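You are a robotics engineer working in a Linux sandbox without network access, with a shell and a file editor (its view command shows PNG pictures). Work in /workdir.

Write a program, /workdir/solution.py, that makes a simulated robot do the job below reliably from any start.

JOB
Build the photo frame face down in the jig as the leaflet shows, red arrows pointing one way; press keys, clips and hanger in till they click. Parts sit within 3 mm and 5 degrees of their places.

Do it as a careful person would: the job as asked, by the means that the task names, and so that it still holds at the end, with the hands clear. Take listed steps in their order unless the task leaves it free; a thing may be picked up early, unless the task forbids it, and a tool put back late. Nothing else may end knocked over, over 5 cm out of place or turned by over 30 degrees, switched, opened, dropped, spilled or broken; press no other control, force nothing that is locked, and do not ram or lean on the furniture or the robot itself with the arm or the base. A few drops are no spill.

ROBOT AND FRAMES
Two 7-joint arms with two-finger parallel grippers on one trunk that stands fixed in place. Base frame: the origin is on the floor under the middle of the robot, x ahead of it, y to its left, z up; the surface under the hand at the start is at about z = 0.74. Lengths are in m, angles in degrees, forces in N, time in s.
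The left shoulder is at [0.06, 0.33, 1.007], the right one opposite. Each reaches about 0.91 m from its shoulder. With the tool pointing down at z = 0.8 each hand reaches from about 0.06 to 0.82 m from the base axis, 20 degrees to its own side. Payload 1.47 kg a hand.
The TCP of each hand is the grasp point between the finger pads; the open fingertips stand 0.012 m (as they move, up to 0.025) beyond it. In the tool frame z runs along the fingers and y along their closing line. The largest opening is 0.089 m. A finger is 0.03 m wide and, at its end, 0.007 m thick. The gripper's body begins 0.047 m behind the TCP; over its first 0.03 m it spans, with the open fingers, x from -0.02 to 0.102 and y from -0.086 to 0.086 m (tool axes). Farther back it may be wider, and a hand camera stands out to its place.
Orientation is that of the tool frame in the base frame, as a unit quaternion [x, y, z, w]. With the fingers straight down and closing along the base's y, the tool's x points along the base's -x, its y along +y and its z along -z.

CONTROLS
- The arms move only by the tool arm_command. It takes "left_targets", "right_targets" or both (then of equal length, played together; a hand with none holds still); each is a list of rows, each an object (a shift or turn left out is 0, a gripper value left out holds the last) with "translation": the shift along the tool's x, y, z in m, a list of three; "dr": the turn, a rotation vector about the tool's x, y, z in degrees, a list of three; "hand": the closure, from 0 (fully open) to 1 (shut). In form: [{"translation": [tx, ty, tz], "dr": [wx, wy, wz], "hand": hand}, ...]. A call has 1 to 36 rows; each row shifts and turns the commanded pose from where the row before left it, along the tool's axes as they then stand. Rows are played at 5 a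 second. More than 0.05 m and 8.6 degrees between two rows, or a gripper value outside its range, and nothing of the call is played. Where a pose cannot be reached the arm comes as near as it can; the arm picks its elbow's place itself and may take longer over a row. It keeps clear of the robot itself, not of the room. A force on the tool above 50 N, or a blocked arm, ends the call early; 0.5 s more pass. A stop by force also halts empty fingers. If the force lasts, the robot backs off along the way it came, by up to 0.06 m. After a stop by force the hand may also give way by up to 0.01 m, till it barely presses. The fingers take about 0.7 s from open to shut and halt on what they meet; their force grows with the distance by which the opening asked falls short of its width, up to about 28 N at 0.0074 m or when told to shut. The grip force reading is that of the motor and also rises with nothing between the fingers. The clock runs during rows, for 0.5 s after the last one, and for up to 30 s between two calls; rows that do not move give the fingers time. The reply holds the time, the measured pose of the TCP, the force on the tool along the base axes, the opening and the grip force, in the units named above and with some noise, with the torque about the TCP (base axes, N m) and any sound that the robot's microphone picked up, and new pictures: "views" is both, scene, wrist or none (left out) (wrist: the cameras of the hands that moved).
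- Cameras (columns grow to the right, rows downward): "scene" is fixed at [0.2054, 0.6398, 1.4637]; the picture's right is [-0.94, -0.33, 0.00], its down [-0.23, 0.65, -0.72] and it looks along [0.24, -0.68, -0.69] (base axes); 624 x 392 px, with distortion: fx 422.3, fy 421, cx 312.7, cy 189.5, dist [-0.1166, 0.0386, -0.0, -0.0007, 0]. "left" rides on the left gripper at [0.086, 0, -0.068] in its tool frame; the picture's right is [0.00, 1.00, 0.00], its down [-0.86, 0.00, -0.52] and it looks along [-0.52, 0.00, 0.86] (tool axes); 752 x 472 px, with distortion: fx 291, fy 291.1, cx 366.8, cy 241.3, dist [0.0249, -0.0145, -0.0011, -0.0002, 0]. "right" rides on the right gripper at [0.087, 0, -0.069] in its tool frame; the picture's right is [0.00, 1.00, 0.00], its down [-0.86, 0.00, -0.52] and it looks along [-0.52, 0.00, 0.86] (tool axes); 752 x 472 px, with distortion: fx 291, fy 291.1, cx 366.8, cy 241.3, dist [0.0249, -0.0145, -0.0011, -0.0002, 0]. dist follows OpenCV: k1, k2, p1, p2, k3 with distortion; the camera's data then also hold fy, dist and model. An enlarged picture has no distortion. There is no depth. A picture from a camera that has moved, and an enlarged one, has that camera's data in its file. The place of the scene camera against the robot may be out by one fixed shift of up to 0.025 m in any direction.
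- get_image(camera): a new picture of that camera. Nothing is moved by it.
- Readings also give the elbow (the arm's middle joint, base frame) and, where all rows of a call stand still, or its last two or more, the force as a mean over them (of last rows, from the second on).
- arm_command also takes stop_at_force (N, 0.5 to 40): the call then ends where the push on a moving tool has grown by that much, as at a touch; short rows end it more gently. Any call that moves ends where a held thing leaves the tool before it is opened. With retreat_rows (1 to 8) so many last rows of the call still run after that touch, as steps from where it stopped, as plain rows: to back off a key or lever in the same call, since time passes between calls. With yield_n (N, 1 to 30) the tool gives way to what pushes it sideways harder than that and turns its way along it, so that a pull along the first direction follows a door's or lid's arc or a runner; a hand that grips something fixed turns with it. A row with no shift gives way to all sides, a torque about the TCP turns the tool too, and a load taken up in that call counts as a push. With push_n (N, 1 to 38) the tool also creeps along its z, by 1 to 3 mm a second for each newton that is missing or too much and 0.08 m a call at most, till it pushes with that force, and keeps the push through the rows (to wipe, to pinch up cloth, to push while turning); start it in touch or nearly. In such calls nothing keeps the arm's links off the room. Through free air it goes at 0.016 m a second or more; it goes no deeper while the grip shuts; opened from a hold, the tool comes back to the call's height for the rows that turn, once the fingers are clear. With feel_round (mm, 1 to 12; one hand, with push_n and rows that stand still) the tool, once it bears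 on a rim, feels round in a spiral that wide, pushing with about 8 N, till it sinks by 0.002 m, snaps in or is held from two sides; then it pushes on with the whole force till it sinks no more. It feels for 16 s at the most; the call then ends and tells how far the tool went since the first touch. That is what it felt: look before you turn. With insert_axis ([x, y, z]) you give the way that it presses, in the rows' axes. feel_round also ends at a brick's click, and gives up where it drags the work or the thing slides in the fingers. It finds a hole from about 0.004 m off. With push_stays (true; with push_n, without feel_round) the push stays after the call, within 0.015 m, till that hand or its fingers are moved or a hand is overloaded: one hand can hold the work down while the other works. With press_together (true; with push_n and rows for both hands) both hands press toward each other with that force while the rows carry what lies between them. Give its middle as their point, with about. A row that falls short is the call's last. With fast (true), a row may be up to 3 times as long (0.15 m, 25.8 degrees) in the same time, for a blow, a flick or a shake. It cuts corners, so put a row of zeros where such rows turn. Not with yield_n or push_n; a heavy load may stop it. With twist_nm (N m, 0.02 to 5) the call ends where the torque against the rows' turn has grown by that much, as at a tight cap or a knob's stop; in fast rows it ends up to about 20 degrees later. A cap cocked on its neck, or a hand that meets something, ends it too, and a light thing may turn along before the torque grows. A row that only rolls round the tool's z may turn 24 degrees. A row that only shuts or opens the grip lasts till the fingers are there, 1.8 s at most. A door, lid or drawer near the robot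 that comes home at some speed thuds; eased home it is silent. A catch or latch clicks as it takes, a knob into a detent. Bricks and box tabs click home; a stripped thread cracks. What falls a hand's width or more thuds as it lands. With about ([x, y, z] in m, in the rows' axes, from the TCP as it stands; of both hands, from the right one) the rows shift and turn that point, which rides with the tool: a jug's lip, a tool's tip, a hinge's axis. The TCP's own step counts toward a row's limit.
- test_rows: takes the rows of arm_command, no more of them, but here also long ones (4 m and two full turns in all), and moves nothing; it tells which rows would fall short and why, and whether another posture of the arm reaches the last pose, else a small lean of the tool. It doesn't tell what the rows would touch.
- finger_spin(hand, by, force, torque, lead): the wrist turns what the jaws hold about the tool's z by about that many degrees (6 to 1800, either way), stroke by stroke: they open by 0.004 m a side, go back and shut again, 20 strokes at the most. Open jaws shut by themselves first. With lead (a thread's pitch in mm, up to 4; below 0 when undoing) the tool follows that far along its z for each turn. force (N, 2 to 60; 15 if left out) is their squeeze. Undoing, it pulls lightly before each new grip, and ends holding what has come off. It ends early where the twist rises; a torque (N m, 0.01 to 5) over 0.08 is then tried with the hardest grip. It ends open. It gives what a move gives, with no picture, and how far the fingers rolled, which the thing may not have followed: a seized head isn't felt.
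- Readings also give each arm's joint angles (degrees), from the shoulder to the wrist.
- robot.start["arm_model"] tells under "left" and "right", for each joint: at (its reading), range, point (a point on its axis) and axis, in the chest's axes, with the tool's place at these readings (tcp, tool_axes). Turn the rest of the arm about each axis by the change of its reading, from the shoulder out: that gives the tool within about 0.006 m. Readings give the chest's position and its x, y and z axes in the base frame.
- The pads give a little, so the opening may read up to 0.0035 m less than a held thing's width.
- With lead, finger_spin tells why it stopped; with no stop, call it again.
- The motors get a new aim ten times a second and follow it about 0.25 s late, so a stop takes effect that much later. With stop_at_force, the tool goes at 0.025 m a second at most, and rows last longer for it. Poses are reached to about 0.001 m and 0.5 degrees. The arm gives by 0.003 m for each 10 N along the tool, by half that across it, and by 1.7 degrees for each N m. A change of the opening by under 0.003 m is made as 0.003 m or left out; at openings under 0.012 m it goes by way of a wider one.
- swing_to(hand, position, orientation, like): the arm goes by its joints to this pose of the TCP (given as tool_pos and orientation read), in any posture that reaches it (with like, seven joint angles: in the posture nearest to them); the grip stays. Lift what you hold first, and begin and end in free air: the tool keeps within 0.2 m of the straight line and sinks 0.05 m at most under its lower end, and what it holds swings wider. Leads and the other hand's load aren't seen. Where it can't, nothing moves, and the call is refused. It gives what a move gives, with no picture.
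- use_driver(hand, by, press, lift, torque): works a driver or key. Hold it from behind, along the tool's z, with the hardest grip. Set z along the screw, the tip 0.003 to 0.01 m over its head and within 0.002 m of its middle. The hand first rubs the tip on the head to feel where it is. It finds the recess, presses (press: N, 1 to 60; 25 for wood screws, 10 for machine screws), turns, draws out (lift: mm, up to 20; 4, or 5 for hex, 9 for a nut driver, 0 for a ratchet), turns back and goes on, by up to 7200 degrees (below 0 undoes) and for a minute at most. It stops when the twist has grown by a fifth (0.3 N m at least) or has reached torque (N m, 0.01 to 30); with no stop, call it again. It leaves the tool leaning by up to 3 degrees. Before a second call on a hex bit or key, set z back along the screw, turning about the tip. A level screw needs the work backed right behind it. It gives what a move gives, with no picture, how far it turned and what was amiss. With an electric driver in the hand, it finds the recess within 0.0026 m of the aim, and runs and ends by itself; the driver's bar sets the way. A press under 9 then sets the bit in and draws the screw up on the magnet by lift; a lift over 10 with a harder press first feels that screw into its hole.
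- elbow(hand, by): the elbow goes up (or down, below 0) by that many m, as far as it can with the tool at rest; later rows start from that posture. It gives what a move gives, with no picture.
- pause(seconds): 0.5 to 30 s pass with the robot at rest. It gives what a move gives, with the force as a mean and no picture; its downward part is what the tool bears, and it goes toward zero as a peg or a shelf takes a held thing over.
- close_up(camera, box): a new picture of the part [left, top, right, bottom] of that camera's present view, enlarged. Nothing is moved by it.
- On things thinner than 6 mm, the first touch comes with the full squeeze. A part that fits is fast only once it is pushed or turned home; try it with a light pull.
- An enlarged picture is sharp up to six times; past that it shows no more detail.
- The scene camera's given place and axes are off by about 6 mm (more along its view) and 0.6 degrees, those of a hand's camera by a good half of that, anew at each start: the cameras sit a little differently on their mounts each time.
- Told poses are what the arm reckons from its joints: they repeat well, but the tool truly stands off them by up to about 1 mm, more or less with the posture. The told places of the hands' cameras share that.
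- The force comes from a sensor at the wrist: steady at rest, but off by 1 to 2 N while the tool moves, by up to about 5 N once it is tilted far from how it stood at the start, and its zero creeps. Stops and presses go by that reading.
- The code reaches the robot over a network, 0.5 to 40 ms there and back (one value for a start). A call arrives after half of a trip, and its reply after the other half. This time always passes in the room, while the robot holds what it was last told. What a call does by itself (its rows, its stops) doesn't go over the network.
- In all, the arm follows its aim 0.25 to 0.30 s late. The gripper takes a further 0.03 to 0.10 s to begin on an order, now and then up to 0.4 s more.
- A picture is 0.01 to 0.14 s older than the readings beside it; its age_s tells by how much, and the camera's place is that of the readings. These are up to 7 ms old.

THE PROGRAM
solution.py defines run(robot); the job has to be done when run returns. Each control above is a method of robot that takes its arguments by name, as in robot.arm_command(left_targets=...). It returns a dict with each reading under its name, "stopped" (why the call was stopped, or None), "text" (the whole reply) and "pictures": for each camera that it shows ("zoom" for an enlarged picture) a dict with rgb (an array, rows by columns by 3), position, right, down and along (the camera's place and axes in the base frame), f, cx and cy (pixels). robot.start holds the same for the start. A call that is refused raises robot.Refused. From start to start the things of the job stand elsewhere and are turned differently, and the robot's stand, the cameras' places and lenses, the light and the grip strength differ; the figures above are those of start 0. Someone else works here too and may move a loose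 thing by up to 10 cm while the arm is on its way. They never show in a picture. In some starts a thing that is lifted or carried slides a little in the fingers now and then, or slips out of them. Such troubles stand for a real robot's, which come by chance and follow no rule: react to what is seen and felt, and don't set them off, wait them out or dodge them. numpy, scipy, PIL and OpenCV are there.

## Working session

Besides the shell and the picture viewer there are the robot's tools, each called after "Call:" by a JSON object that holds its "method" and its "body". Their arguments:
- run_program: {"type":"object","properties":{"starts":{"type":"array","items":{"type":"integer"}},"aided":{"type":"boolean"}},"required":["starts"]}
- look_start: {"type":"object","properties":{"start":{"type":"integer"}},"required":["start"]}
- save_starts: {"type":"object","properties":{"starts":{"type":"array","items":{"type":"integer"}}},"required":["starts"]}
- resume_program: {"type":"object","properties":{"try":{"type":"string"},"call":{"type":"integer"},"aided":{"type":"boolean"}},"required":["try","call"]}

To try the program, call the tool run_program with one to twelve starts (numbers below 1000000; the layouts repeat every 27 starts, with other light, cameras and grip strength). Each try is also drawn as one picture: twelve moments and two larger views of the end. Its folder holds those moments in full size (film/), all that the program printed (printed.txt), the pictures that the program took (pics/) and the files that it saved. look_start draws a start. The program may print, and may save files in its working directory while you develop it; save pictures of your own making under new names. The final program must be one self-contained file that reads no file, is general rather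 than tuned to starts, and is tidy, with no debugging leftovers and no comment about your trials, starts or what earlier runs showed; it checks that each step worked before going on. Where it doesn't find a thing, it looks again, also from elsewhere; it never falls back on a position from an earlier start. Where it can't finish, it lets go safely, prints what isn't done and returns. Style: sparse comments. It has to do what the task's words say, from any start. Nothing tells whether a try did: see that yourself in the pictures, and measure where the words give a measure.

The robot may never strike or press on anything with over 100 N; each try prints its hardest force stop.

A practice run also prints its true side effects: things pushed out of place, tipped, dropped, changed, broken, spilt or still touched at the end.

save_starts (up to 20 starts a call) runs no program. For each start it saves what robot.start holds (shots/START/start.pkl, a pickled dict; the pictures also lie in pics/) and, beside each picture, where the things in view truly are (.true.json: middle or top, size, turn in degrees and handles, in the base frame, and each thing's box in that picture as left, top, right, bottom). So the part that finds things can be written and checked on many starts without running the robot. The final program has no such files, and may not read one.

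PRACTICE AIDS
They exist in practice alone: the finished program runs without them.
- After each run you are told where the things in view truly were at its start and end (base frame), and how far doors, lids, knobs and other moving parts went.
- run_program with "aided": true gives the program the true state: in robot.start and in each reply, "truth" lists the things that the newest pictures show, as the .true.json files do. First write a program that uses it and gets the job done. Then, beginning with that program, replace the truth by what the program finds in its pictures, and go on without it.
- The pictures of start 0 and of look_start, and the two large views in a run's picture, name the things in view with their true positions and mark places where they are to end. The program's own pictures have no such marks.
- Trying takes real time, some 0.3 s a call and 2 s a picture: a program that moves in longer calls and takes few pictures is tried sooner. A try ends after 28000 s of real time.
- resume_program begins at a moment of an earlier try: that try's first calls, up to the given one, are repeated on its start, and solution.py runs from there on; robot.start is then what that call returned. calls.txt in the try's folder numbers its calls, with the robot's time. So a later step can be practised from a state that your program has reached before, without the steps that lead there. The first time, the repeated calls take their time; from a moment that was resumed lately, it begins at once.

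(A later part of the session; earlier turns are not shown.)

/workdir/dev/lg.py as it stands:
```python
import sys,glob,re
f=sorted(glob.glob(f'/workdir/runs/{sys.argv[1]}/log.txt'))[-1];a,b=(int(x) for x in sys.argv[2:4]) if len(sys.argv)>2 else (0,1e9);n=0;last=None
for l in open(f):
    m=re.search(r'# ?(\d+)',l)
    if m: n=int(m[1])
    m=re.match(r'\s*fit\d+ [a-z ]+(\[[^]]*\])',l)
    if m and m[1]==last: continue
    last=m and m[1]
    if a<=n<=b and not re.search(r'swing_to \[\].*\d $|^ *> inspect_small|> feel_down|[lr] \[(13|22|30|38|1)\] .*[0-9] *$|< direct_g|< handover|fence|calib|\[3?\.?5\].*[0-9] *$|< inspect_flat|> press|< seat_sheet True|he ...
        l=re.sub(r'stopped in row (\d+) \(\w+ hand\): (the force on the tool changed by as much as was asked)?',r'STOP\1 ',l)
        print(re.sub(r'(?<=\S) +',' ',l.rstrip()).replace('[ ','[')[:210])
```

Call:
{"method": "run_program", "body": {"starts": [111,113,115,116,117,118,119,120,121,122,123,129], "aided": true}}

```text
start 111: the program ran to its end; ended at 913 s after 549 calls; force stops 0; side effects: none; picture: runs/028_start111/film.png
truly, at the start (base frame, m): short frame rail middle [0.605, 0.205, 0.759], turned 0.0 degrees; long frame rail middle [0.605, 0.133, 0.759], turned 0.0 degrees; short frame rail middle [0.605, 0.277, 0.759], turned 0.0 degrees; long frame rail middle [0.638, 0.391, 0.759], turned 179.0 degrees; small glass pane middle [0.68, -0.247, 0.775], turned 0.0 degrees; mounted photo middle [0.55, -0.247, 0.775], turned 0.0 degrees; photo back middle [0.62, -0.402, 0.776], turned -90.0 degrees; bow tie key middle [0.495, 0.257, 0.755], turned 106.0 degrees; back clip middle [0.383, -0.41, 0.745], turned 68.0 degrees; bow tie key middle [0.4, 0.111, 0.746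], turned -116.0 degrees; back clip middle [0.471, -0.475, 0.741], turned -105.0 degrees; bow tie key middle [0.686, 0.332, 0.755], turned -81.0 degrees; back clip middle [0.718, -0.415, 0.754], turned 30.0 degrees; bow tie key middle [0.744, 0.135, 0.755], turned -61.0 degrees; back clip middle [0.515, -0.377, 0.754], turned -42.0 degrees; toothed brass hanger middle [0.402, -0.143, 0.75], turned -166.0 degrees
truly, at the end (base frame, m): short frame rail middle [0.684, -0.032, 0.768], turned -90.0 degrees; long frame rail middle [0.595, -0.096, 0.768], turned 180.0 degrees; long frame rail middle [0.595, 0.032, 0.768], turned 0.0 degrees; small glass pane middle [0.68, -0.247, 0.775], turned 0.0 degrees; mounted photo middle [0.55, -0.247, 0.775], turned 0.0 degrees; photo back middle [0.62, -0.402, 0.776], turned -90.0 degrees; back clip middle [0.383, -0.41, 0.745], turned 68.0 degrees; bow tie key middle [0.503, 0.035, 0.772], turned -90.0 degrees; back clip middle [0.471, -0.475, 0.741], turned -105.0 degrees; back clip middle [0.718, -0.415, 0.754], turned 30.0 degrees; back clip middle [0.515, -0.377, 0.754], turned -42.0 degrees; toothed brass hanger middle [0.402, -0.145, 0.749], turned -167.0 degrees; keepsake button middle [0.433, 0.488, 0.75], turned -90.0 degrees; peg holder middle [0.433, 0.548, 0.744], turned -90.0 degrees
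Looking again: no free air over [ 0.73 -0.25  0.79].
Looking again: no free air over [ 0.73 -0.25  0.79].
Looking again: no free air over [ 0.73 -0.25  0.79].
Looking again: no free air over [ 0.73 -0.25  0.79].
Looking again: no free air over [ 0.73 -0.25  0.79].
Looking again: no free air over [ 0.73 -0.25  0.79].
Looking again: no free air over [ 0.73 -0.25  0.79].
Looking again: no free air over [ 0.73 -0.25  0.79].
Looking again: no free air over [ 0.73 -0.25  0.79].
Looking again: no free air over [ 0.73 -0.25  0.79].
Looking again: no free air over [ 0.73 -0.25  0.79].
Looking again: no free air over [ 0.73 -0.25  0.79].
Stopped: too many attempts failed.
Not done: glass, photo, back, clip 1, clip 2, clip 3, clip 4, hanger.
calls 549 pics 87 t 913 cpu 53 real 936

start 113: the program ran to its end; ended at 1606 s after 854 calls; force stops 0; side effects: none; picture: runs/028_start113/film.png
truly, at the start (base frame, m): short frame rail middle [0.605, 0.305, 0.759], turned 0.0 degrees; long frame rail middle [0.605, 0.233, 0.759], turned 0.0 degrees; short frame rail middle [0.605, 0.377, 0.759], turned 0.0 degrees; long frame rail middle [0.605, 0.449, 0.759], turned 0.0 degrees; small glass pane middle [0.68, -0.147, 0.775], turned 0.0 degrees; mounted photo middle [0.55, -0.147, 0.775], turned 0.0 degrees; photo back middle [0.62, -0.302, 0.776], turned -90.0 degrees; bow tie key middle [0.613, 0.494, 0.755], turned -109.0 degrees; back clip middle [0.498, -0.308, 0.754], turned 177.0 degrees; bow tie key middle [0.491, 0.317, 0.755], turned 150.0 degrees; back clip middle [0.489, -0.246, 0.754], turned 149.0 degrees; bow tie key middle [0.406, 0.166, 0.745], turned 106.0 degrees; back clip middle [0.734, -0.272, 0.754], turned 31.0 degrees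; bow tie key middle [0.429, 0.12, 0.755], turned -59.0 degrees; back clip middle [0.4, -0.019, 0.745], turned -8.0 degrees; toothed brass hanger middle [0.595, -0.371, 0.749], turned 46.0 degrees
truly, at the end (base frame, m): short frame rail middle [0.505, 0.067, 0.768], turned 90.0 degrees; long frame rail middle [0.594, 0.003, 0.768], turned -180.0 degrees; short frame rail middle [0.683, 0.067, 0.768], turned -90.0 degrees; long frame rail middle [0.594, 0.131, 0.768], turned 0.0 degrees; small glass pane middle [0.68, -0.147, 0.775], turned 0.0 degrees; mounted photo middle [0.566, -0.142, 0.776], turned 19.0 degrees; photo back middle [0.62, -0.302, 0.776], turned -90.0 degrees; back clip middle [0.489, -0.246, 0.754], turned 149.0 degrees; bow tie key middle [0.581, -0.048, 0.754], turned 46.0 degrees; back clip middle [0.734, -0.272, 0.754], turned 31.0 degrees; bow tie key middle [0.686, 0.0, 0.773], turned 89.0 degrees; back clip middle [0.4, -0.019, 0.745], turned -8.0 degrees; keepsake button middle [0.433, 0.588, 0.75], turned -90.0 degrees; peg holder middle [0.433, 0.648, 0.744], turned -90.0 degrees
Looking again: the short rail is not where it was.
Looking again: the key was the wrong way up.
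Looking again: the fingers met something on their way.
Looking again: the fingers met something on their way.
Looking again: the fingers met something on their way.
Looking again: the fingers met something on their way.
Looking again: the fingers met something on their way.
Looking again: the fingers met something on their way.
Looking again: the fingers met something on their way.
Looking again: the fingers met something on their way.
Looking again: the fingers met something on their way.
Looking again: the fingers met something on their way.
Looking again: the fingers met something on their way.
Stopped: too many attempts failed.
Not done: key 1, key 2, key 3, key 4, glass, photo, back, clip 1, clip 2, clip 3, clip 4, hanger.
calls 854 pics 151 t 1606 cpu 286 real 1668

start 115: the program ran to its end; ended at 2027 s after 1189 calls; force stops 0; side effects: none; picture: runs/028_start115/film.png
truly, at the start (base frame, m): short frame rail middle [0.655, 0.255, 0.759], turned 0.0 degrees; long frame rail middle [0.606, 0.186, 0.759], turned 1.0 degrees; short frame rail middle [0.676, 0.325, 0.759], turned 9.0 degrees; long frame rail middle [0.655, 0.399, 0.759], turned 0.0 degrees; small glass pane middle [0.73, -0.197, 0.775], turned 0.0 degrees; mounted photo middle [0.6, -0.197, 0.775], turned 0.0 degrees; photo back middle [0.67, -0.352, 0.776], turned -90.0 degrees; bow tie key middle [0.472, 0.358, 0.755], turned 13.0 degrees; back clip middle [0.762, -0.316, 0.754], turned 54.0 degrees; bow tie key middle [0.569, 0.462, 0.745], turned -178.0 degrees; back clip middle [0.664, -0.105, 0.754], turned 76.0 degrees; bow tie key middle [0.472, 0.166, 0.755], turned -19.0 degrees; back clip middle [0.56, -0.312, 0.754], turned 57.0 degrees; bow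 tie key middle [0.542, 0.318, 0.755], turned 138.0 degrees; back clip middle [0.433, -0.409, 0.745], turned 173.0 degrees; toothed brass hanger middle [0.487, -0.417, 0.752], turned 87.0 degrees
truly, at the end (base frame, m): short frame rail middle [0.733, 0.019, 0.768], turned -90.0 degrees; long frame rail middle [0.644, -0.045, 0.768], turned -180.0 degrees; short frame rail middle [0.555, 0.019, 0.768], turned 90.0 degrees; long frame rail middle [0.644, 0.083, 0.768], turned 0.0 degrees; small glass pane middle [0.644, 0.02, 0.771], turned 90.0 degrees; mounted photo middle [0.644, 0.018, 0.773], turned -90.0 degrees; photo back middle [0.644, 0.018, 0.776], turned -90.0 degrees; back clip middle [0.723, 0.019, 0.78], turned -90.0 degrees; bow tie key middle [0.552, 0.086, 0.772], turned 91.0 degrees; back clip middle [0.644, -0.035, 0.78], turned -180.0 degrees; bow tie key middle [0.736, -0.048, 0.772], turned -90.0 degrees; back clip middle [0.644, 0.073, 0.78], turned 0.0 degrees; bow tie key middle [0.736, 0.086, 0.772], turned 1.0 degrees; back clip middle [0.565, 0.019, 0.78], turned 90.0 degrees; toothed brass hanger middle [0.694, 0.018, 0.779], turned 90.0 degrees; keepsake button middle [0.483, 0.538, 0.75], turned -90.0 degrees
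Looking again: the key was the wrong way up.
The frame is built.
calls 1183 pics 161 t 2027 cpu 96 real 2155

start 116: the program ran to its end; ended at 2384 s after 1371 calls; force stops 0; side effects: none; picture: runs/028_start116/film.png
truly, at the start (base frame, m): short frame rail middle [0.455, 0.105, 0.759], turned 0.0 degrees; long frame rail middle [0.352, 0.038, 0.759], turned 176.0 degrees; short frame rail middle [0.339, 0.172, 0.759], turned 5.0 degrees; long frame rail middle [0.455, 0.249, 0.759], turned 0.0 degrees; small glass pane middle [0.53, -0.347, 0.775], turned 0.0 degrees; mounted photo middle [0.4, -0.347, 0.775], turned 0.0 degrees; photo back middle [0.47, -0.502, 0.776], turned -90.0 degrees; bow tie key middle [0.25, 0.238, 0.745], turned 76.0 degrees; back clip middle [0.285, -0.067, 0.754], turned -15.0 degrees; bow tie key middle [0.495, 0.31, 0.746], turned 57.0 degrees; back clip middle [0.235, -0.52, 0.745], turned 104.0 degrees; bow tie key middle [0.338, 0.112, 0.755], turned -28.0 degrees; back clip middle [0.247, -0.369, 0.748], turned 156.0 degrees; bow tie key middle [0.503, 0.206, 0.755], turned -88.0 degrees; back clip middle [0.272, -0.158, 0.754], turned 28.0 degrees; toothed brass hanger middle [0.414, -0.577, 0.744], turned -180.0 degrees
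truly, at the end (base frame, m): short frame rail middle [0.534, -0.132, 0.768], turned -90.0 degrees; long frame rail middle [0.445, -0.197, 0.768], turned -180.0 degrees; short frame rail middle [0.356, -0.133, 0.768], turned 90.0 degrees; long frame rail middle [0.444, -0.069, 0.768], turned 0.0 degrees; small glass pane middle [0.444, -0.134, 0.771], turned -90.0 degrees; mounted photo middle [0.444, -0.132, 0.773], turned -90.0 degrees; photo back middle [0.444, -0.132, 0.776], turned -90.0 degrees; bow tie key middle [0.353, -0.2, 0.772], turned 0.0 degrees; back clip middle [0.445, -0.187, 0.78], turned -180.0 degrees; bow tie key middle [0.352, -0.066, 0.772], turned 90.0 degrees; back clip middle [0.366, -0.133, 0.78], turned 90.0 degrees; bow tie key middle [0.537, -0.199, 0.772], turned -90.0 degrees; back clip middle [0.524, -0.132, 0.78], turned -90.0 degrees; bow tie key middle [0.536, -0.065, 0.772], turned -179.0 degrees; back clip middle [0.444, -0.079, 0.78], turned 0.0 degrees; toothed brass hanger middle [0.494, -0.132, 0.779], turned 90.0 degrees
Looking again: the key was the wrong way up.
Looking again: the clip is not seen in the right hand.
Looking again: the fingers met something on their way.
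The frame is built.
calls 1371 pics 183 t 2384 cpu 132 real 2587

start 117: the program ran to its end; ended at 1133 s after 661 calls; force stops 0; side effects: none; picture: runs/028_start117/film.png
truly, at the start (base frame, m): short frame rail middle [0.605, 0.155, 0.759], turned 0.0 degrees; long frame rail middle [0.605, 0.083, 0.759], turned 0.0 degrees; short frame rail middle [0.605, 0.227, 0.759], turned 0.0 degrees; long frame rail middle [0.651, 0.299, 0.759], turned 13.0 degrees; small glass pane middle [0.68, -0.297, 0.775], turned 0.0 degrees; mounted photo middle [0.55, -0.297, 0.775], turned 0.0 degrees; photo back middle [0.62, -0.452, 0.776], turned -90.0 degrees; bow tie key middle [0.455, 0.33, 0.755], turned 96.0 degrees; back clip middle [0.551, -0.21, 0.754], turned -120.0 degrees; bow tie key middle [0.401, 0.006, 0.745], turned 103.0 degrees; back clip middle [0.522, -0.495, 0.754], turned -82.0 degrees; bow tie key middle [0.403, 0.134, 0.746], turned 41.0 degrees; back clip middle [0.463, -0.522, 0.745], turned 84.0 degrees; bow tie key middle [0.402, 0.314, 0.746], turned 136.0 degrees; back clip middle [0.395, -0.442, 0.745], turned 116.0 degrees; toothed brass hanger middle [0.439, -0.527, 0.75], turned -76.0 degrees
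truly, at the end (base frame, m): long frame rail middle [0.595, -0.146, 0.768], turned 180.0 degrees; small glass pane middle [0.68, -0.297, 0.775], turned 0.0 degrees; mounted photo middle [0.55, -0.297, 0.775], turned 0.0 degrees; photo back middle [0.62, -0.452, 0.776], turned -90.0 degrees; back clip middle [0.551, -0.21, 0.754], turned -120.0 degrees; bow tie key middle [0.687, -0.015, 0.772], turned 0.0 degrees; back clip middle [0.522, -0.495, 0.754], turned -82.0 degrees; back clip middle [0.463, -0.522, 0.745], turned 84.0 degrees; back clip middle [0.395, -0.442, 0.745], turned 116.0 degrees; toothed brass hanger middle [0.441, -0.526, 0.749], turned -77.0 degrees; peg holder middle [0.433, 0.498, 0.744], turned -90.0 degrees
Looking again: the key was the wrong way up.
Looking again: no free air over [ 0.74 -0.31  0.79].
Looking again: no free air over [ 0.74 -0.31  0.79].
Looking again: no free air over [ 0.74 -0.31  0.79].
Looking again: no free air over [ 0.74 -0.31  0.79].
Looking again: no free air over [ 0.74 -0.31  0.79].
Looking again: no free air over [ 0.74 -0.31  0.79].
Looking again: no free air over [ 0.74 -0.31  0.79].
Looking again: no free air over [ 0.74 -0.31  0.79].
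Looking again: no free air over [ 0.74 -0.31  0.79].
Looking again: no free air over [ 0.74 -0.31  0.79].
Looking again: no free air over [ 0.74 -0.31  0.79].
Looking again: no free air over [ 0.74 -0.31  0.79].
Stopped: too many attempts failed.
Not done: glass, photo, back, clip 1, clip 2, clip 3, clip 4, hanger.
calls 661 pics 100 t 1133 cpu 70 real 1170

start 118: the program ran to its end; ended at 1676 s after 965 calls; force stops 0; side effects: none; picture: runs/028_start118/film.png
truly, at the start (base frame, m): short frame rail middle [0.505, 0.155, 0.759], turned 0.0 degrees; long frame rail middle [0.505, 0.083, 0.759], turned 0.0 degrees; short frame rail middle [0.463, 0.234, 0.759], turned -178.0 degrees; long frame rail middle [0.571, 0.311, 0.759], turned 4.0 degrees; small glass pane middle [0.58, -0.297, 0.775], turned 0.0 degrees; mounted photo middle [0.45, -0.297, 0.775], turned 0.0 degrees; photo back middle [0.52, -0.452, 0.776], turned -90.0 degrees; bow tie key middle [0.425, 0.364, 0.748], turned 173.0 degrees; back clip middle [0.303, 0.04, 0.745], turned -154.0 degrees; bow tie key middle [0.609, 0.216, 0.755], turned 42.0 degrees; back clip middle [0.295, -0.362, 0.748], turned 118.0 degrees; back clip middle [0.328, -0.183, 0.754], turned 1.0 degrees; bow tie key middle [0.415, 0.308, 0.755], turned -132.0 degrees; back clip middle [0.418, -0.466, 0.754], turned -136.0 degrees; toothed brass hanger middle [0.418, -0.53, 0.745], turned -14.0 degrees; joining jig middle [0.495, -0.082, 0.76], turned -90.0 degrees
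truly, at the end (base frame, m): short frame rail middle [0.583, -0.082, 0.768], turned -90.0 degrees; long frame rail middle [0.494, -0.146, 0.768], turned -180.0 degrees; short frame rail middle [0.405, -0.083, 0.768], turned 90.0 degrees; long frame rail middle [0.494, -0.019, 0.768], turned 0.0 degrees; small glass pane middle [0.58, -0.297, 0.775], turned 0.0 degrees; mounted photo middle [0.45, -0.297, 0.775], turned 0.0 degrees; photo back middle [0.52, -0.452, 0.776], turned -90.0 degrees; back clip middle [0.303, 0.04, 0.745], turned -154.0 degrees; back clip middle [0.295, -0.362, 0.748], turned 118.0 degrees; back clip middle [0.328, -0.183, 0.754], turned 1.0 degrees; back clip middle [0.418, -0.466, 0.754], turned -136.0 degrees; toothed brass hanger middle [0.418, -0.53, 0.745], turned -14.0 degrees; keepsake plate middle [0.333, 0.538, 0.75], turned -90.0 degrees; keepsake button middle [0.333, 0.438, 0.75], turned -90.0 degrees; peg holder middle [0.333, 0.498, 0.744], turned -90.0 degrees
Looking again: the key slipped out.
Looking again: the key was the wrong way up.
Looking again: the fingers did not close on the key.
Looking again: the key was the wrong way up.
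Looking again: no free air over [ 0.63 -0.3   0.79].
Looking again: no free air over [ 0.63 -0.3   0.79].
Looking again: no free air over [ 0.63 -0.3   0.79].
Looking again: no free air over [ 0.63 -0.3   0.79].
Looking again: no free air over [ 0.63 -0.3   0.79].
Looking again: no free air over [ 0.63 -0.3   0.79].
Looking again: no free air over [ 0.63 -0.3   0.79].
Looking again: no free air over [ 0.63 -0.3   0.79].
Looking again: no free air over [ 0.63 -0.3   0.79].
Looking again: no free air over [ 0.63 -0.3   0.79].
Looking again: no free air over [ 0.63 -0.3   0.79].
Looking again: no free air over [ 0.63 -0.3   0.79].
Stopped: too many attempts failed.
Not done: glass, photo, back, clip 1, clip 2, clip 3, clip 4, hanger.
calls 965 pics 149 t 1676 cpu 115 real 1614

start 119: the program ran to its end; ended at 2186 s after 1273 calls; force stops 0; side effects: none; picture: runs/028_start119/film.png
truly, at the start (base frame, m): short frame rail middle [0.505, 0.205, 0.759], turned 0.0 degrees; long frame rail middle [0.505, 0.133, 0.759], turned 0.0 degrees; short frame rail middle [0.505, 0.277, 0.759], turned 0.0 degrees; long frame rail middle [0.505, 0.349, 0.759], turned 0.0 degrees; small glass pane middle [0.58, -0.247, 0.775], turned 0.0 degrees; mounted photo middle [0.45, -0.247, 0.775], turned 0.0 degrees; photo back middle [0.52, -0.402, 0.776], turned -90.0 degrees; bow tie key middle [0.499, 0.413, 0.746], turned 76.0 degrees; back clip middle [0.304, -0.379, 0.745], turned -162.0 degrees; bow tie key middle [0.395, 0.262, 0.755], turned -167.0 degrees; back clip middle [0.287, -0.213, 0.745], turned 72.0 degrees; bow tie key middle [0.316, -0.017, 0.755], turned 48.0 degrees; back clip middle [0.409, -0.363, 0.754], turned 94.0 degrees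; bow tie key middle [0.337, 0.337, 0.755], turned -83.0 degrees; back clip middle [0.567, -0.492, 0.745], turned 56.0 degrees; toothed brass hanger middle [0.465, -0.478, 0.745], turned 13.0 degrees
truly, at the end (base frame, m): short frame rail middle [0.585, -0.032, 0.768], turned -90.0 degrees; long frame rail middle [0.496, 0.032, 0.768], turned 0.0 degrees; short frame rail middle [0.407, -0.033, 0.768], turned 90.0 degrees; long frame rail middle [0.496, -0.096, 0.768], turned -180.0 degrees; small glass pane middle [0.497, -0.033, 0.771], turned 90.0 degrees; mounted photo middle [0.496, -0.032, 0.773], turned -90.0 degrees; photo back middle [0.497, -0.033, 0.776], turned -90.0 degrees; bow tie key middle [0.403, 0.034, 0.772], turned 91.0 degrees; back clip middle [0.575, -0.032, 0.78], turned -90.0 degrees; bow tie key middle [0.588, 0.036, 0.772], turned 179.0 degrees; back clip middle [0.496, -0.086, 0.78], turned 180.0 degrees; bow tie key middle [0.588, -0.099, 0.772], turned 90.0 degrees; back clip middle [0.496, 0.022, 0.78], turned 0.0 degrees; back clip middle [0.417, -0.033, 0.78], turned 90.0 degrees; toothed brass hanger middle [0.547, -0.033, 0.779], turned 90.0 degrees; keepsake button middle [0.333, 0.488, 0.75], turned -90.0 degrees
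Looking again: the long rail has slid in the fingers.
Looking again: the clip does not go in.
Looking again: the clip is not seen in the right hand.
The frame is built.
calls 1273 pics 181 t 2186 cpu 124 real 2410

start 120: the program ran to its end; ended at 1835 s after 1070 calls; force stops 0; side effects: none; picture: runs/028_start120/film.png
truly, at the start (base frame, m): short frame rail middle [0.505, 0.205, 0.759], turned 0.0 degrees; long frame rail middle [0.505, 0.133, 0.759], turned 0.0 degrees; short frame rail middle [0.505, 0.277, 0.759], turned 0.0 degrees; long frame rail middle [0.531, 0.383, 0.759], turned -22.0 degrees; small glass pane middle [0.58, -0.247, 0.775], turned 0.0 degrees; mounted photo middle [0.45, -0.247, 0.775], turned 0.0 degrees; photo back middle [0.52, -0.402, 0.776], turned -90.0 degrees; bow tie key middle [0.306, 0.144, 0.746], turned -43.0 degrees; back clip middle [0.398, -0.192, 0.754], turned -10.0 degrees; bow tie key middle [0.322, 0.043, 0.755], turned 44.0 degrees; back clip middle [0.308, -0.448, 0.745], turned -33.0 degrees; bow tie key middle [0.366, 0.304, 0.755], turned 63.0 degrees; back clip middle [0.41, -0.384, 0.754], turned 170.0 degrees; bow tie key middle [0.362, 0.175, 0.755], turned 122.0 degrees; back clip middle [0.321, -0.177, 0.754], turned -10.0 degrees; toothed brass hanger middle [0.652, -0.303, 0.749], turned 47.0 degrees
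truly, at the end (base frame, m): short frame rail middle [0.585, -0.031, 0.768], turned -90.0 degrees; long frame rail middle [0.495, -0.096, 0.768], turned 180.0 degrees; short frame rail middle [0.406, -0.031, 0.768], turned 90.0 degrees; long frame rail middle [0.495, 0.033, 0.768], turned 0.0 degrees; small glass pane middle [0.496, -0.032, 0.771], turned 90.0 degrees; mounted photo middle [0.496, -0.031, 0.773], turned -90.0 degrees; photo back middle [0.496, -0.032, 0.776], turned -90.0 degrees; bow tie key middle [0.403, 0.036, 0.772], turned -90.0 degrees; back clip middle [0.495, 0.023, 0.78], turned 0.0 degrees; bow tie key middle [0.587, 0.036, 0.772], turned 0.0 degrees; back clip middle [0.416, -0.031, 0.78], turned 90.0 degrees; bow tie key middle [0.403, -0.098, 0.772], turned 1.0 degrees; back clip middle [0.575, -0.031, 0.78], turned -90.0 degrees; bow tie key middle [0.588, -0.098, 0.772], turned -90.0 degrees; back clip middle [0.495, -0.086, 0.78], turned 180.0 degrees; toothed brass hanger middle [0.546, -0.032, 0.779], turned 90.0 degrees
The frame is built.
calls 1070 pics 158 t 1835 cpu 98 real 1905

start 121: the program ran to its end; ended at 2096 s after 1212 calls; force stops 0; side effects: none; picture: runs/028_start121/film.png
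truly, at the start (base frame, m): short frame rail middle [0.655, 0.255, 0.759], turned 0.0 degrees; long frame rail middle [0.655, 0.183, 0.759], turned 0.0 degrees; short frame rail middle [0.655, 0.327, 0.759], turned 0.0 degrees; long frame rail middle [0.655, 0.399, 0.759], turned 0.0 degrees; small glass pane middle [0.73, -0.197, 0.775], turned 0.0 degrees; mounted photo middle [0.6, -0.197, 0.775], turned 0.0 degrees; photo back middle [0.67, -0.352, 0.776], turned -90.0 degrees; bow tie key middle [0.495, 0.174, 0.755], turned -165.0 degrees; back clip middle [0.444, -0.108, 0.745], turned 151.0 degrees; bow tie key middle [0.457, 0.367, 0.746], turned 147.0 degrees; back clip middle [0.581, -0.351, 0.754], turned 122.0 degrees; bow tie key middle [0.467, 0.447, 0.755], turned -71.0 degrees; back clip middle [0.576, -0.3, 0.754], turned -83.0 degrees; bow tie key middle [0.595, 0.445, 0.755], turned 17.0 degrees; back clip middle [0.441, -0.304, 0.748], turned -123.0 degrees; toothed brass hanger middle [0.56, -0.403, 0.754], turned -22.0 degrees
truly, at the end (base frame, m): short frame rail middle [0.735, 0.017, 0.768], turned -90.0 degrees; long frame rail middle [0.646, 0.081, 0.768], turned 0.0 degrees; short frame rail middle [0.557, 0.017, 0.768], turned 90.0 degrees; long frame rail middle [0.646, -0.047, 0.768], turned 180.0 degrees; small glass pane middle [0.645, 0.018, 0.771], turned 90.0 degrees; mounted photo middle [0.646, 0.017, 0.773], turned -90.0 degrees; photo back middle [0.646, 0.017, 0.776], turned -90.0 degrees; bow tie key middle [0.738, -0.05, 0.772], turned -91.0 degrees; back clip middle [0.646, 0.071, 0.78], turned 0.0 degrees; bow tie key middle [0.554, 0.084, 0.772], turned 91.0 degrees; back clip middle [0.567, 0.017, 0.78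], turned 90.0 degrees; bow tie key middle [0.554, -0.05, 0.772], turned -180.0 degrees; back clip middle [0.725, 0.017, 0.78], turned -90.0 degrees; bow tie key middle [0.738, 0.084, 0.772], turned 2.0 degrees; back clip middle [0.646, -0.037, 0.78], turned 180.0 degrees; toothed brass hanger middle [0.696, 0.016, 0.779], turned -90.0 degrees
Looking again: the long rail slipped out.
Looking again: the long rail slipped out.
Looking again: the short rail slipped out.
Looking again: the clip is not seen in the right hand.
The frame is built.
calls 1210 pics 166 t 2096 cpu 81 real 2196

start 122: the program ran to its end; ended at 2171 s after 1328 calls; force stops 0; side effects: none; picture: runs/028_start122/film.png
truly, at the start (base frame, m): short frame rail middle [0.555, 0.205, 0.759], turned 0.0 degrees; long frame rail middle [0.494, 0.102, 0.759], turned 176.0 degrees; short frame rail middle [0.555, 0.277, 0.759], turned 0.0 degrees; long frame rail middle [0.555, 0.349, 0.759], turned 0.0 degrees; small glass pane middle [0.63, -0.247, 0.775], turned 0.0 degrees; mounted photo middle [0.5, -0.247, 0.775], turned 0.0 degrees; photo back middle [0.57, -0.402, 0.776], turned -90.0 degrees; bow tie key middle [0.414, 0.19, 0.755], turned 28.0 degrees; back clip middle [0.559, -0.154, 0.754], turned 107.0 degrees; bow tie key middle [0.66, 0.253, 0.755], turned 96.0 degrees; back clip middle [0.439, -0.35, 0.754], turned 153.0 degrees; bow tie key middle [0.506, 0.421, 0.746], turned -9.0 degrees; back clip middle [0.362, -0.488, 0.745], turned -122.0 degrees; bow tie key middle [0.387, 0.412, 0.745], turned -14.0 degrees; back clip middle [0.438, -0.414, 0.754], turned 86.0 degrees; toothed brass hanger middle [0.357, -0.16, 0.75], turned -168.0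 degrees
truly, at the end (base frame, m): short frame rail middle [0.635, -0.032, 0.768], turned -90.0 degrees; long frame rail middle [0.546, -0.096, 0.768], turned -180.0 degrees; short frame rail middle [0.457, -0.032, 0.768], turned 90.0 degrees; long frame rail middle [0.546, 0.032, 0.768], turned 0.0 degrees; small glass pane middle [0.547, -0.033, 0.771], turned 90.0 degrees; mounted photo middle [0.547, -0.033, 0.773], turned -90.0 degrees; photo back middle [0.547, -0.032, 0.776], turned -90.0 degrees; bow tie key middle [0.638, 0.035, 0.772], turned 0.0 degrees; back clip middle [0.546, -0.086, 0.78], turned -180.0 degrees; bow tie key middle [0.638, -0.099, 0.772], turned 90.0 degrees; back clip middle [0.546, 0.022, 0.78], turned 0.0 degrees; bow tie key middle [0.454, 0.035, 0.772], turned -90.0 degrees; back clip middle [0.467, -0.032, 0.78], turned 90.0 degrees; bow tie key middle [0.454, -0.099, 0.772], turned 0.0 degrees; back clip middle [0.625, -0.032, 0.78], turned -90.0 degrees; toothed brass hanger middle [0.597, -0.032, 0.779], turned -91.0 degrees
Looking again: the key was the wrong way up.
Looking again: the key was the wrong way up.
The frame is built.
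calls 1328 pics 173 t 2171 cpu 78 real 2353

start 123: the program ran to its end; ended at 2524 s after 1429 calls; force stops 0; side effects: none; picture: runs/028_start123/film.png
truly, at the start (base frame, m): short frame rail middle [0.455, 0.205, 0.759], turned 0.0 degrees; long frame rail middle [0.436, 0.141, 0.759], turned 9.0 degrees; short frame rail middle [0.455, 0.277, 0.759], turned 0.0 degrees; long frame rail middle [0.374, 0.381, 0.759], turned -7.0 degrees; small glass pane middle [0.53, -0.247, 0.775], turned 0.0 degrees; mounted photo middle [0.4, -0.247, 0.775], turned 0.0 degrees; photo back middle [0.47, -0.402, 0.776], turned -90.0 degrees; bow tie key middle [0.343, 0.262, 0.755], turned 85.0 degrees; back clip middle [0.258, -0.059, 0.745], turned -140.0 degrees; bow tie key middle [0.254, 0.169, 0.745], turned 167.0 degrees; back clip middle [0.484, -0.338, 0.754], turned 174.0 degrees; bow tie key middle [0.249, 0.103, 0.748], turned -102.0 degrees; back clip middle [0.464, -0.237, 0.754], turned 46.0 degrees; bow tie key middle [0.287, -0.006, 0.755], turned 175.0 degrees; back clip middle [0.425, -0.157, 0.754], turned -63.0 degrees; toothed brass hanger middle [0.339, -0.343, 0.754], turned 93.0 degrees
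truly, at the end (base frame, m): short frame rail middle [0.534, -0.032, 0.768], turned -90.0 degrees; long frame rail middle [0.445, -0.097, 0.768], turned 180.0 degrees; short frame rail middle [0.356, -0.032, 0.768], turned 90.0 degrees; long frame rail middle [0.445, 0.032, 0.768], turned 0.0 degrees; small glass pane middle [0.444, -0.033, 0.771], turned 90.0 degrees; mounted photo middle [0.444, -0.033, 0.773], turned -90.0 degrees; photo back middle [0.445, -0.033, 0.776], turned -90.0 degrees; bow tie key middle [0.537, 0.035, 0.772], turned 179.0 degrees; back clip middle [0.445, 0.022, 0.78], turned 0.0 degrees; bow tie key middle [0.353, 0.035, 0.772], turned 90.0 degrees; back clip middle [0.366, -0.032, 0.78], turned 90.0 degrees; bow tie key middle [0.353, -0.1, 0.772], turned 2.0 degrees; back clip middle [0.524, -0.032, 0.78], turned -90.0 degrees; bow tie key middle [0.537, -0.099, 0.772], turned -90.0 degrees; back clip middle [0.445, -0.087, 0.78], turned 180.0 degrees; toothed brass hanger middle [0.495, -0.033, 0.779], turned 90.0 degrees
Looking again: the key was the wrong way up.
Looking again: the key was the wrong way up.
The frame is built.
calls 1428 pics 191 t 2524 cpu 172 real 2821

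start 129: the program ran to its end; ended at 1867 s after 1049 calls; force stops 0; side effects: none; picture: runs/028_start129/film.png
truly, at the start (base frame, m): short frame rail middle [0.505, 0.205, 0.759], turned 0.0 degrees; long frame rail middle [0.505, 0.133, 0.759], turned 0.0 degrees; short frame rail middle [0.505, 0.277, 0.759], turned 0.0 degrees; long frame rail middle [0.477, 0.414, 0.752], turned -180.0 degrees; small glass pane middle [0.58, -0.247, 0.775], turned 0.0 degrees; mounted photo middle [0.45, -0.247, 0.775], turned 0.0 degrees; photo back middle [0.52, -0.402, 0.776], turned -90.0 degrees; bow tie key middle [0.322, 0.011, 0.755], turned 101.0 degrees; back clip middle [0.421, -0.336, 0.754], turned 32.0 degrees; bow tie key middle [0.305, 0.274, 0.746], turned 20.0 degrees; back clip middle [0.353, -0.173, 0.76], turned -8.0 degrees; bow tie key middle [0.349, 0.183, 0.755], turned -98.0 degrees; back clip middle [0.66, -0.315, 0.745], turned 118.0 degrees; bow tie key middle [0.63, 0.234, 0.755], turned 55.0 degrees; back clip middle [0.416, -0.452, 0.754], turned 34.0 degrees; toothed brass hanger middle [0.566, -0.151, 0.754], turned 5.0 degrees
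truly, at the end (base frame, m): short frame rail middle [0.585, -0.033, 0.768], turned -90.0 degrees; long frame rail middle [0.496, -0.097, 0.768], turned 180.0 degrees; short frame rail middle [0.407, -0.032, 0.768], turned 90.0 degrees; long frame rail middle [0.496, 0.032, 0.768], turned 0.0 degrees; small glass pane middle [0.496, -0.033, 0.771], turned 90.0 degrees; mounted photo middle [0.495, -0.032, 0.773], turned -90.0 degrees; photo back middle [0.497, -0.032, 0.776], turned -90.0 degrees; bow tie key middle [0.588, -0.1, 0.772], turned 90.0 degrees; back clip middle [0.496, 0.022, 0.78], turned 0.0 degrees; bow tie key middle [0.404, 0.035, 0.772], turned 90.0 degrees; back clip middle [0.496, -0.087, 0.78], turned 180.0 degrees; bow tie key middle [0.404, -0.099, 0.772], turned 0.0 degrees; back clip middle [0.575, -0.033, 0.78], turned -90.0 degrees; bow tie key middle [0.588, 0.035, 0.772], turned 0.0 degrees; back clip middle [0.417, -0.032, 0.78], turned 90.0 degrees; toothed brass hanger middle [0.547, -0.032, 0.779], turned -90.0 degrees
The frame is built.
calls 1049 pics 153 t 1867 cpu 124 real 1947
```

```bash
cd /workdir
python3 dev/lg.py 028_start113 | grep -v 'marks' | cut -c1-170 | awk '/wrong way up/{f=1} f' | head -40
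```

```text
!!! Looking again: the key was the wrong way up.
 < inspect_small <key [-13. -117. 5.] up [-0. -1. 0.01] err [0.3 0. -0.1] tilt 90/90 yaw -134/46.0> 1.6s
 < inspect_small <clip [-105. -315. 5.] up [-0.96 -0.08 -0.28] err [0.7 -0.3 -0.4] tilt 106/106 yaw -30/149.0> 1.6s
 < inspect_small <clip [-96. -377. 5.] up [-0.96 -0.07 -0.28] err [0.6 0. -0.3] tilt 106/106 yaw -2/177.0> 1.6s
> pick #594 <key [-13. -117. 5.] up [-0. 1. -0.01] err [0.3 0. -0.1] tilt 90/90 yaw -134/46.0> <G right w15.8 0.65 z[0. -1. 0.01] in[18. 0. 20.78]>
 fit99 key [v99 v100] 0.85 [0.09 -0.54 -0.15] [1.29 1.96 -0. ] err [0.4 -0.5 -0.2] tilt 88/90 yaw -134/46.0
 # 606 r [3.5] [595.7 -61.4 783.7] [0.1, -0.1, 0.4] 0.0216 STOP10
!!! Looking again: the fingers met something on their way.
< inspect_small <key [-14. -117. 5.] up [-0. -1. 0.] err [0.1 -0.3 -0.1] tilt 90/90 yaw -134/46.0> 1.6s
> pick #620 <key [-14. -117. 5.] up [0. -1. -0.] err [0.1 -0.3 -0.1] tilt 90/90 yaw 46/46.0> <G right w15.8 0.55 z[0. 1. 0.] in[-18. 0. 20.77]>
 fit100 key [v104 v105] 0.79 [0.22 -0.07 1.15] [-0.12 0.64 0.03] err [0.3 -0.3 1.1] tilt 90/90 yaw 46/46.0
 # 632 r [3.5] [594.3 -60.7 783.4] [0.1, -0.5, 0.5] 0.0216 STOP10
!!! Looking again: the fingers met something on their way.
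< inspect_small <key [-14. -116. 5.] up [0.01 -1. -0.04] err [0.1 0.2 -0.2] tilt 92/90 yaw 46/46.0> 15.7s
> pick #645 <key [-14. -116. 5.] up [-0.01 1. -0.04] err [0.1 0.2 -0.2] tilt 92/90 yaw -134/46.0> <G right w15.8 0.13 z[0. -1. 0.04] in[18. 0. 21.47]>
 fit101 key [v109 v110] 0.90 [-0.01 -0.38 1.11] [-1.43 -0.69 -0.05] err [0. -0.2 0.9] tilt 94/90 yaw -134/46.0
 # 654 r [3.5] [593.3 -60.3 782.7] [0.4, -0.4, 1.0] 0.0209 STOP11
!!! Looking again: the fingers met something on their way.
< inspect_small <key [-14. -117. 5.] up [-0. -1. 0.01] err [0.2 -0.1 -0.3] tilt 90/90 yaw -134/46.0> 15.5s
> pick #668 <key [-14. -117. 5.] up [0. -1. -0.01] err [0.2 -0.1 -0.3] tilt 90/90 yaw 46/46.0> <G right w15.8 0.06 z[0. 1. 0.01] in[-18. 0. 20.78]>
 fit102 key [v114 v115] 0.74 [-0.13 0.07 1.06] [-0.28 0.91 0.17] err [0.1 -0. 0.7] tilt 90/90 yaw 46/46.0
 # 680 r [3.5] [595.1 -60.6 782.9] [0.3, 0.3, 0.7] 0.0211 STOP11
!!! Looking again: the fingers met something on their way.
< inspect_small <key [-14. -116. 5.] up [0.01 -1. -0.04] err [0.1 0.3 -0.2] tilt 92/90 yaw 46/46.0> 16.3s
> pick #693 <key [-14. -116. 5.] up [-0.01 1. -0.04] err [0.1 0.3 -0.2] tilt 92/90 yaw -134/46.0> <G right w15.8 -0.37 z[0. -1. 0.04] in[18. 0. 21.48]>
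 fit103 key [v119 v120] 0.83 [0.43 -0.74 -0.16] [0.54 1.86 -0.27] err [0.5 -0.4 -0.4] tilt 91/90 yaw -135/46.0
 # 705 r [3.5] [596. -61.3 783.6] [0.5, 0.0, 1.7] 0.0216 STOP11
!!! Looking again: the fingers met something on their way.
< inspect_small <key [-14. -117. 5.] up [-0. -1. 0.01] err [0.2 -0.2 -0.4] tilt 90/90 yaw -134/46.0> 15.9s
> pick #719 <key [-14. -117. 5.] up [0. -1. -0.01] err [0.2 -0.2 -0.4] tilt 90/90 yaw 46/46.0> <G right w15.8 -0.44 z[0. 1. 0.01] in[-18. 0. 20.79]>
 fit104 key [v124 v125] 0.70 [-0.03 0.03 1.3 ] [-0.28 0.69 0.06] err [0.2 -0.1 0.9] tilt 90/90 yaw 46/46.0
 # 728 r [3.5] [594.2 -60.2 783.6] [-0.1, -0.1, 0.9] 0.0209 STOP11
!!! Looking again: the fingers met something on their way.
< inspect_small <key [-14. -117. 6.] up [-0.01 -1. 0.05] err [-0.1 0.1 0.2] tilt 87/90 yaw -134/46.0> 15.7s
> pick #741 <key [-14. -117. 6.] up [-0.01 1. -0.05] err [-0.1 0.1 0.2] tilt 93/90 yaw -134/46.0> <G right w15.8 -0.89 z[0. -1. 0.05] in[18. 0. 22.1]>
 fit105 key [v129 v130] 0.83 [0.2 -0.41 0.52] [0.37 1.76 -0.34] err [0.1 -0.3 0.7] tilt 91/90 yaw -135/46.0
 # 751 r [3.5] [594.7 -60.6 783.9] [0.3, -0.1, 1.4] 0.0216 STOP11
!!! Looking again: the fingers met something on their way.
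< inspect_small <key [-14. -117. 5.] up [-0.01 -1. 0. ] err [0.1 -0.1 -0.2] tilt 90/90 yaw -134/46.0> 16.1s
> pick #765 <key [-14. -117. 5.] up [0.01 -1. -0. ] err [0.1 -0.1 -0.2] tilt 90/90 yaw 46/46.0> <G right w15.8 -0.95 z[0. 1. 0.] in[-18. 0. 20.77]>
```

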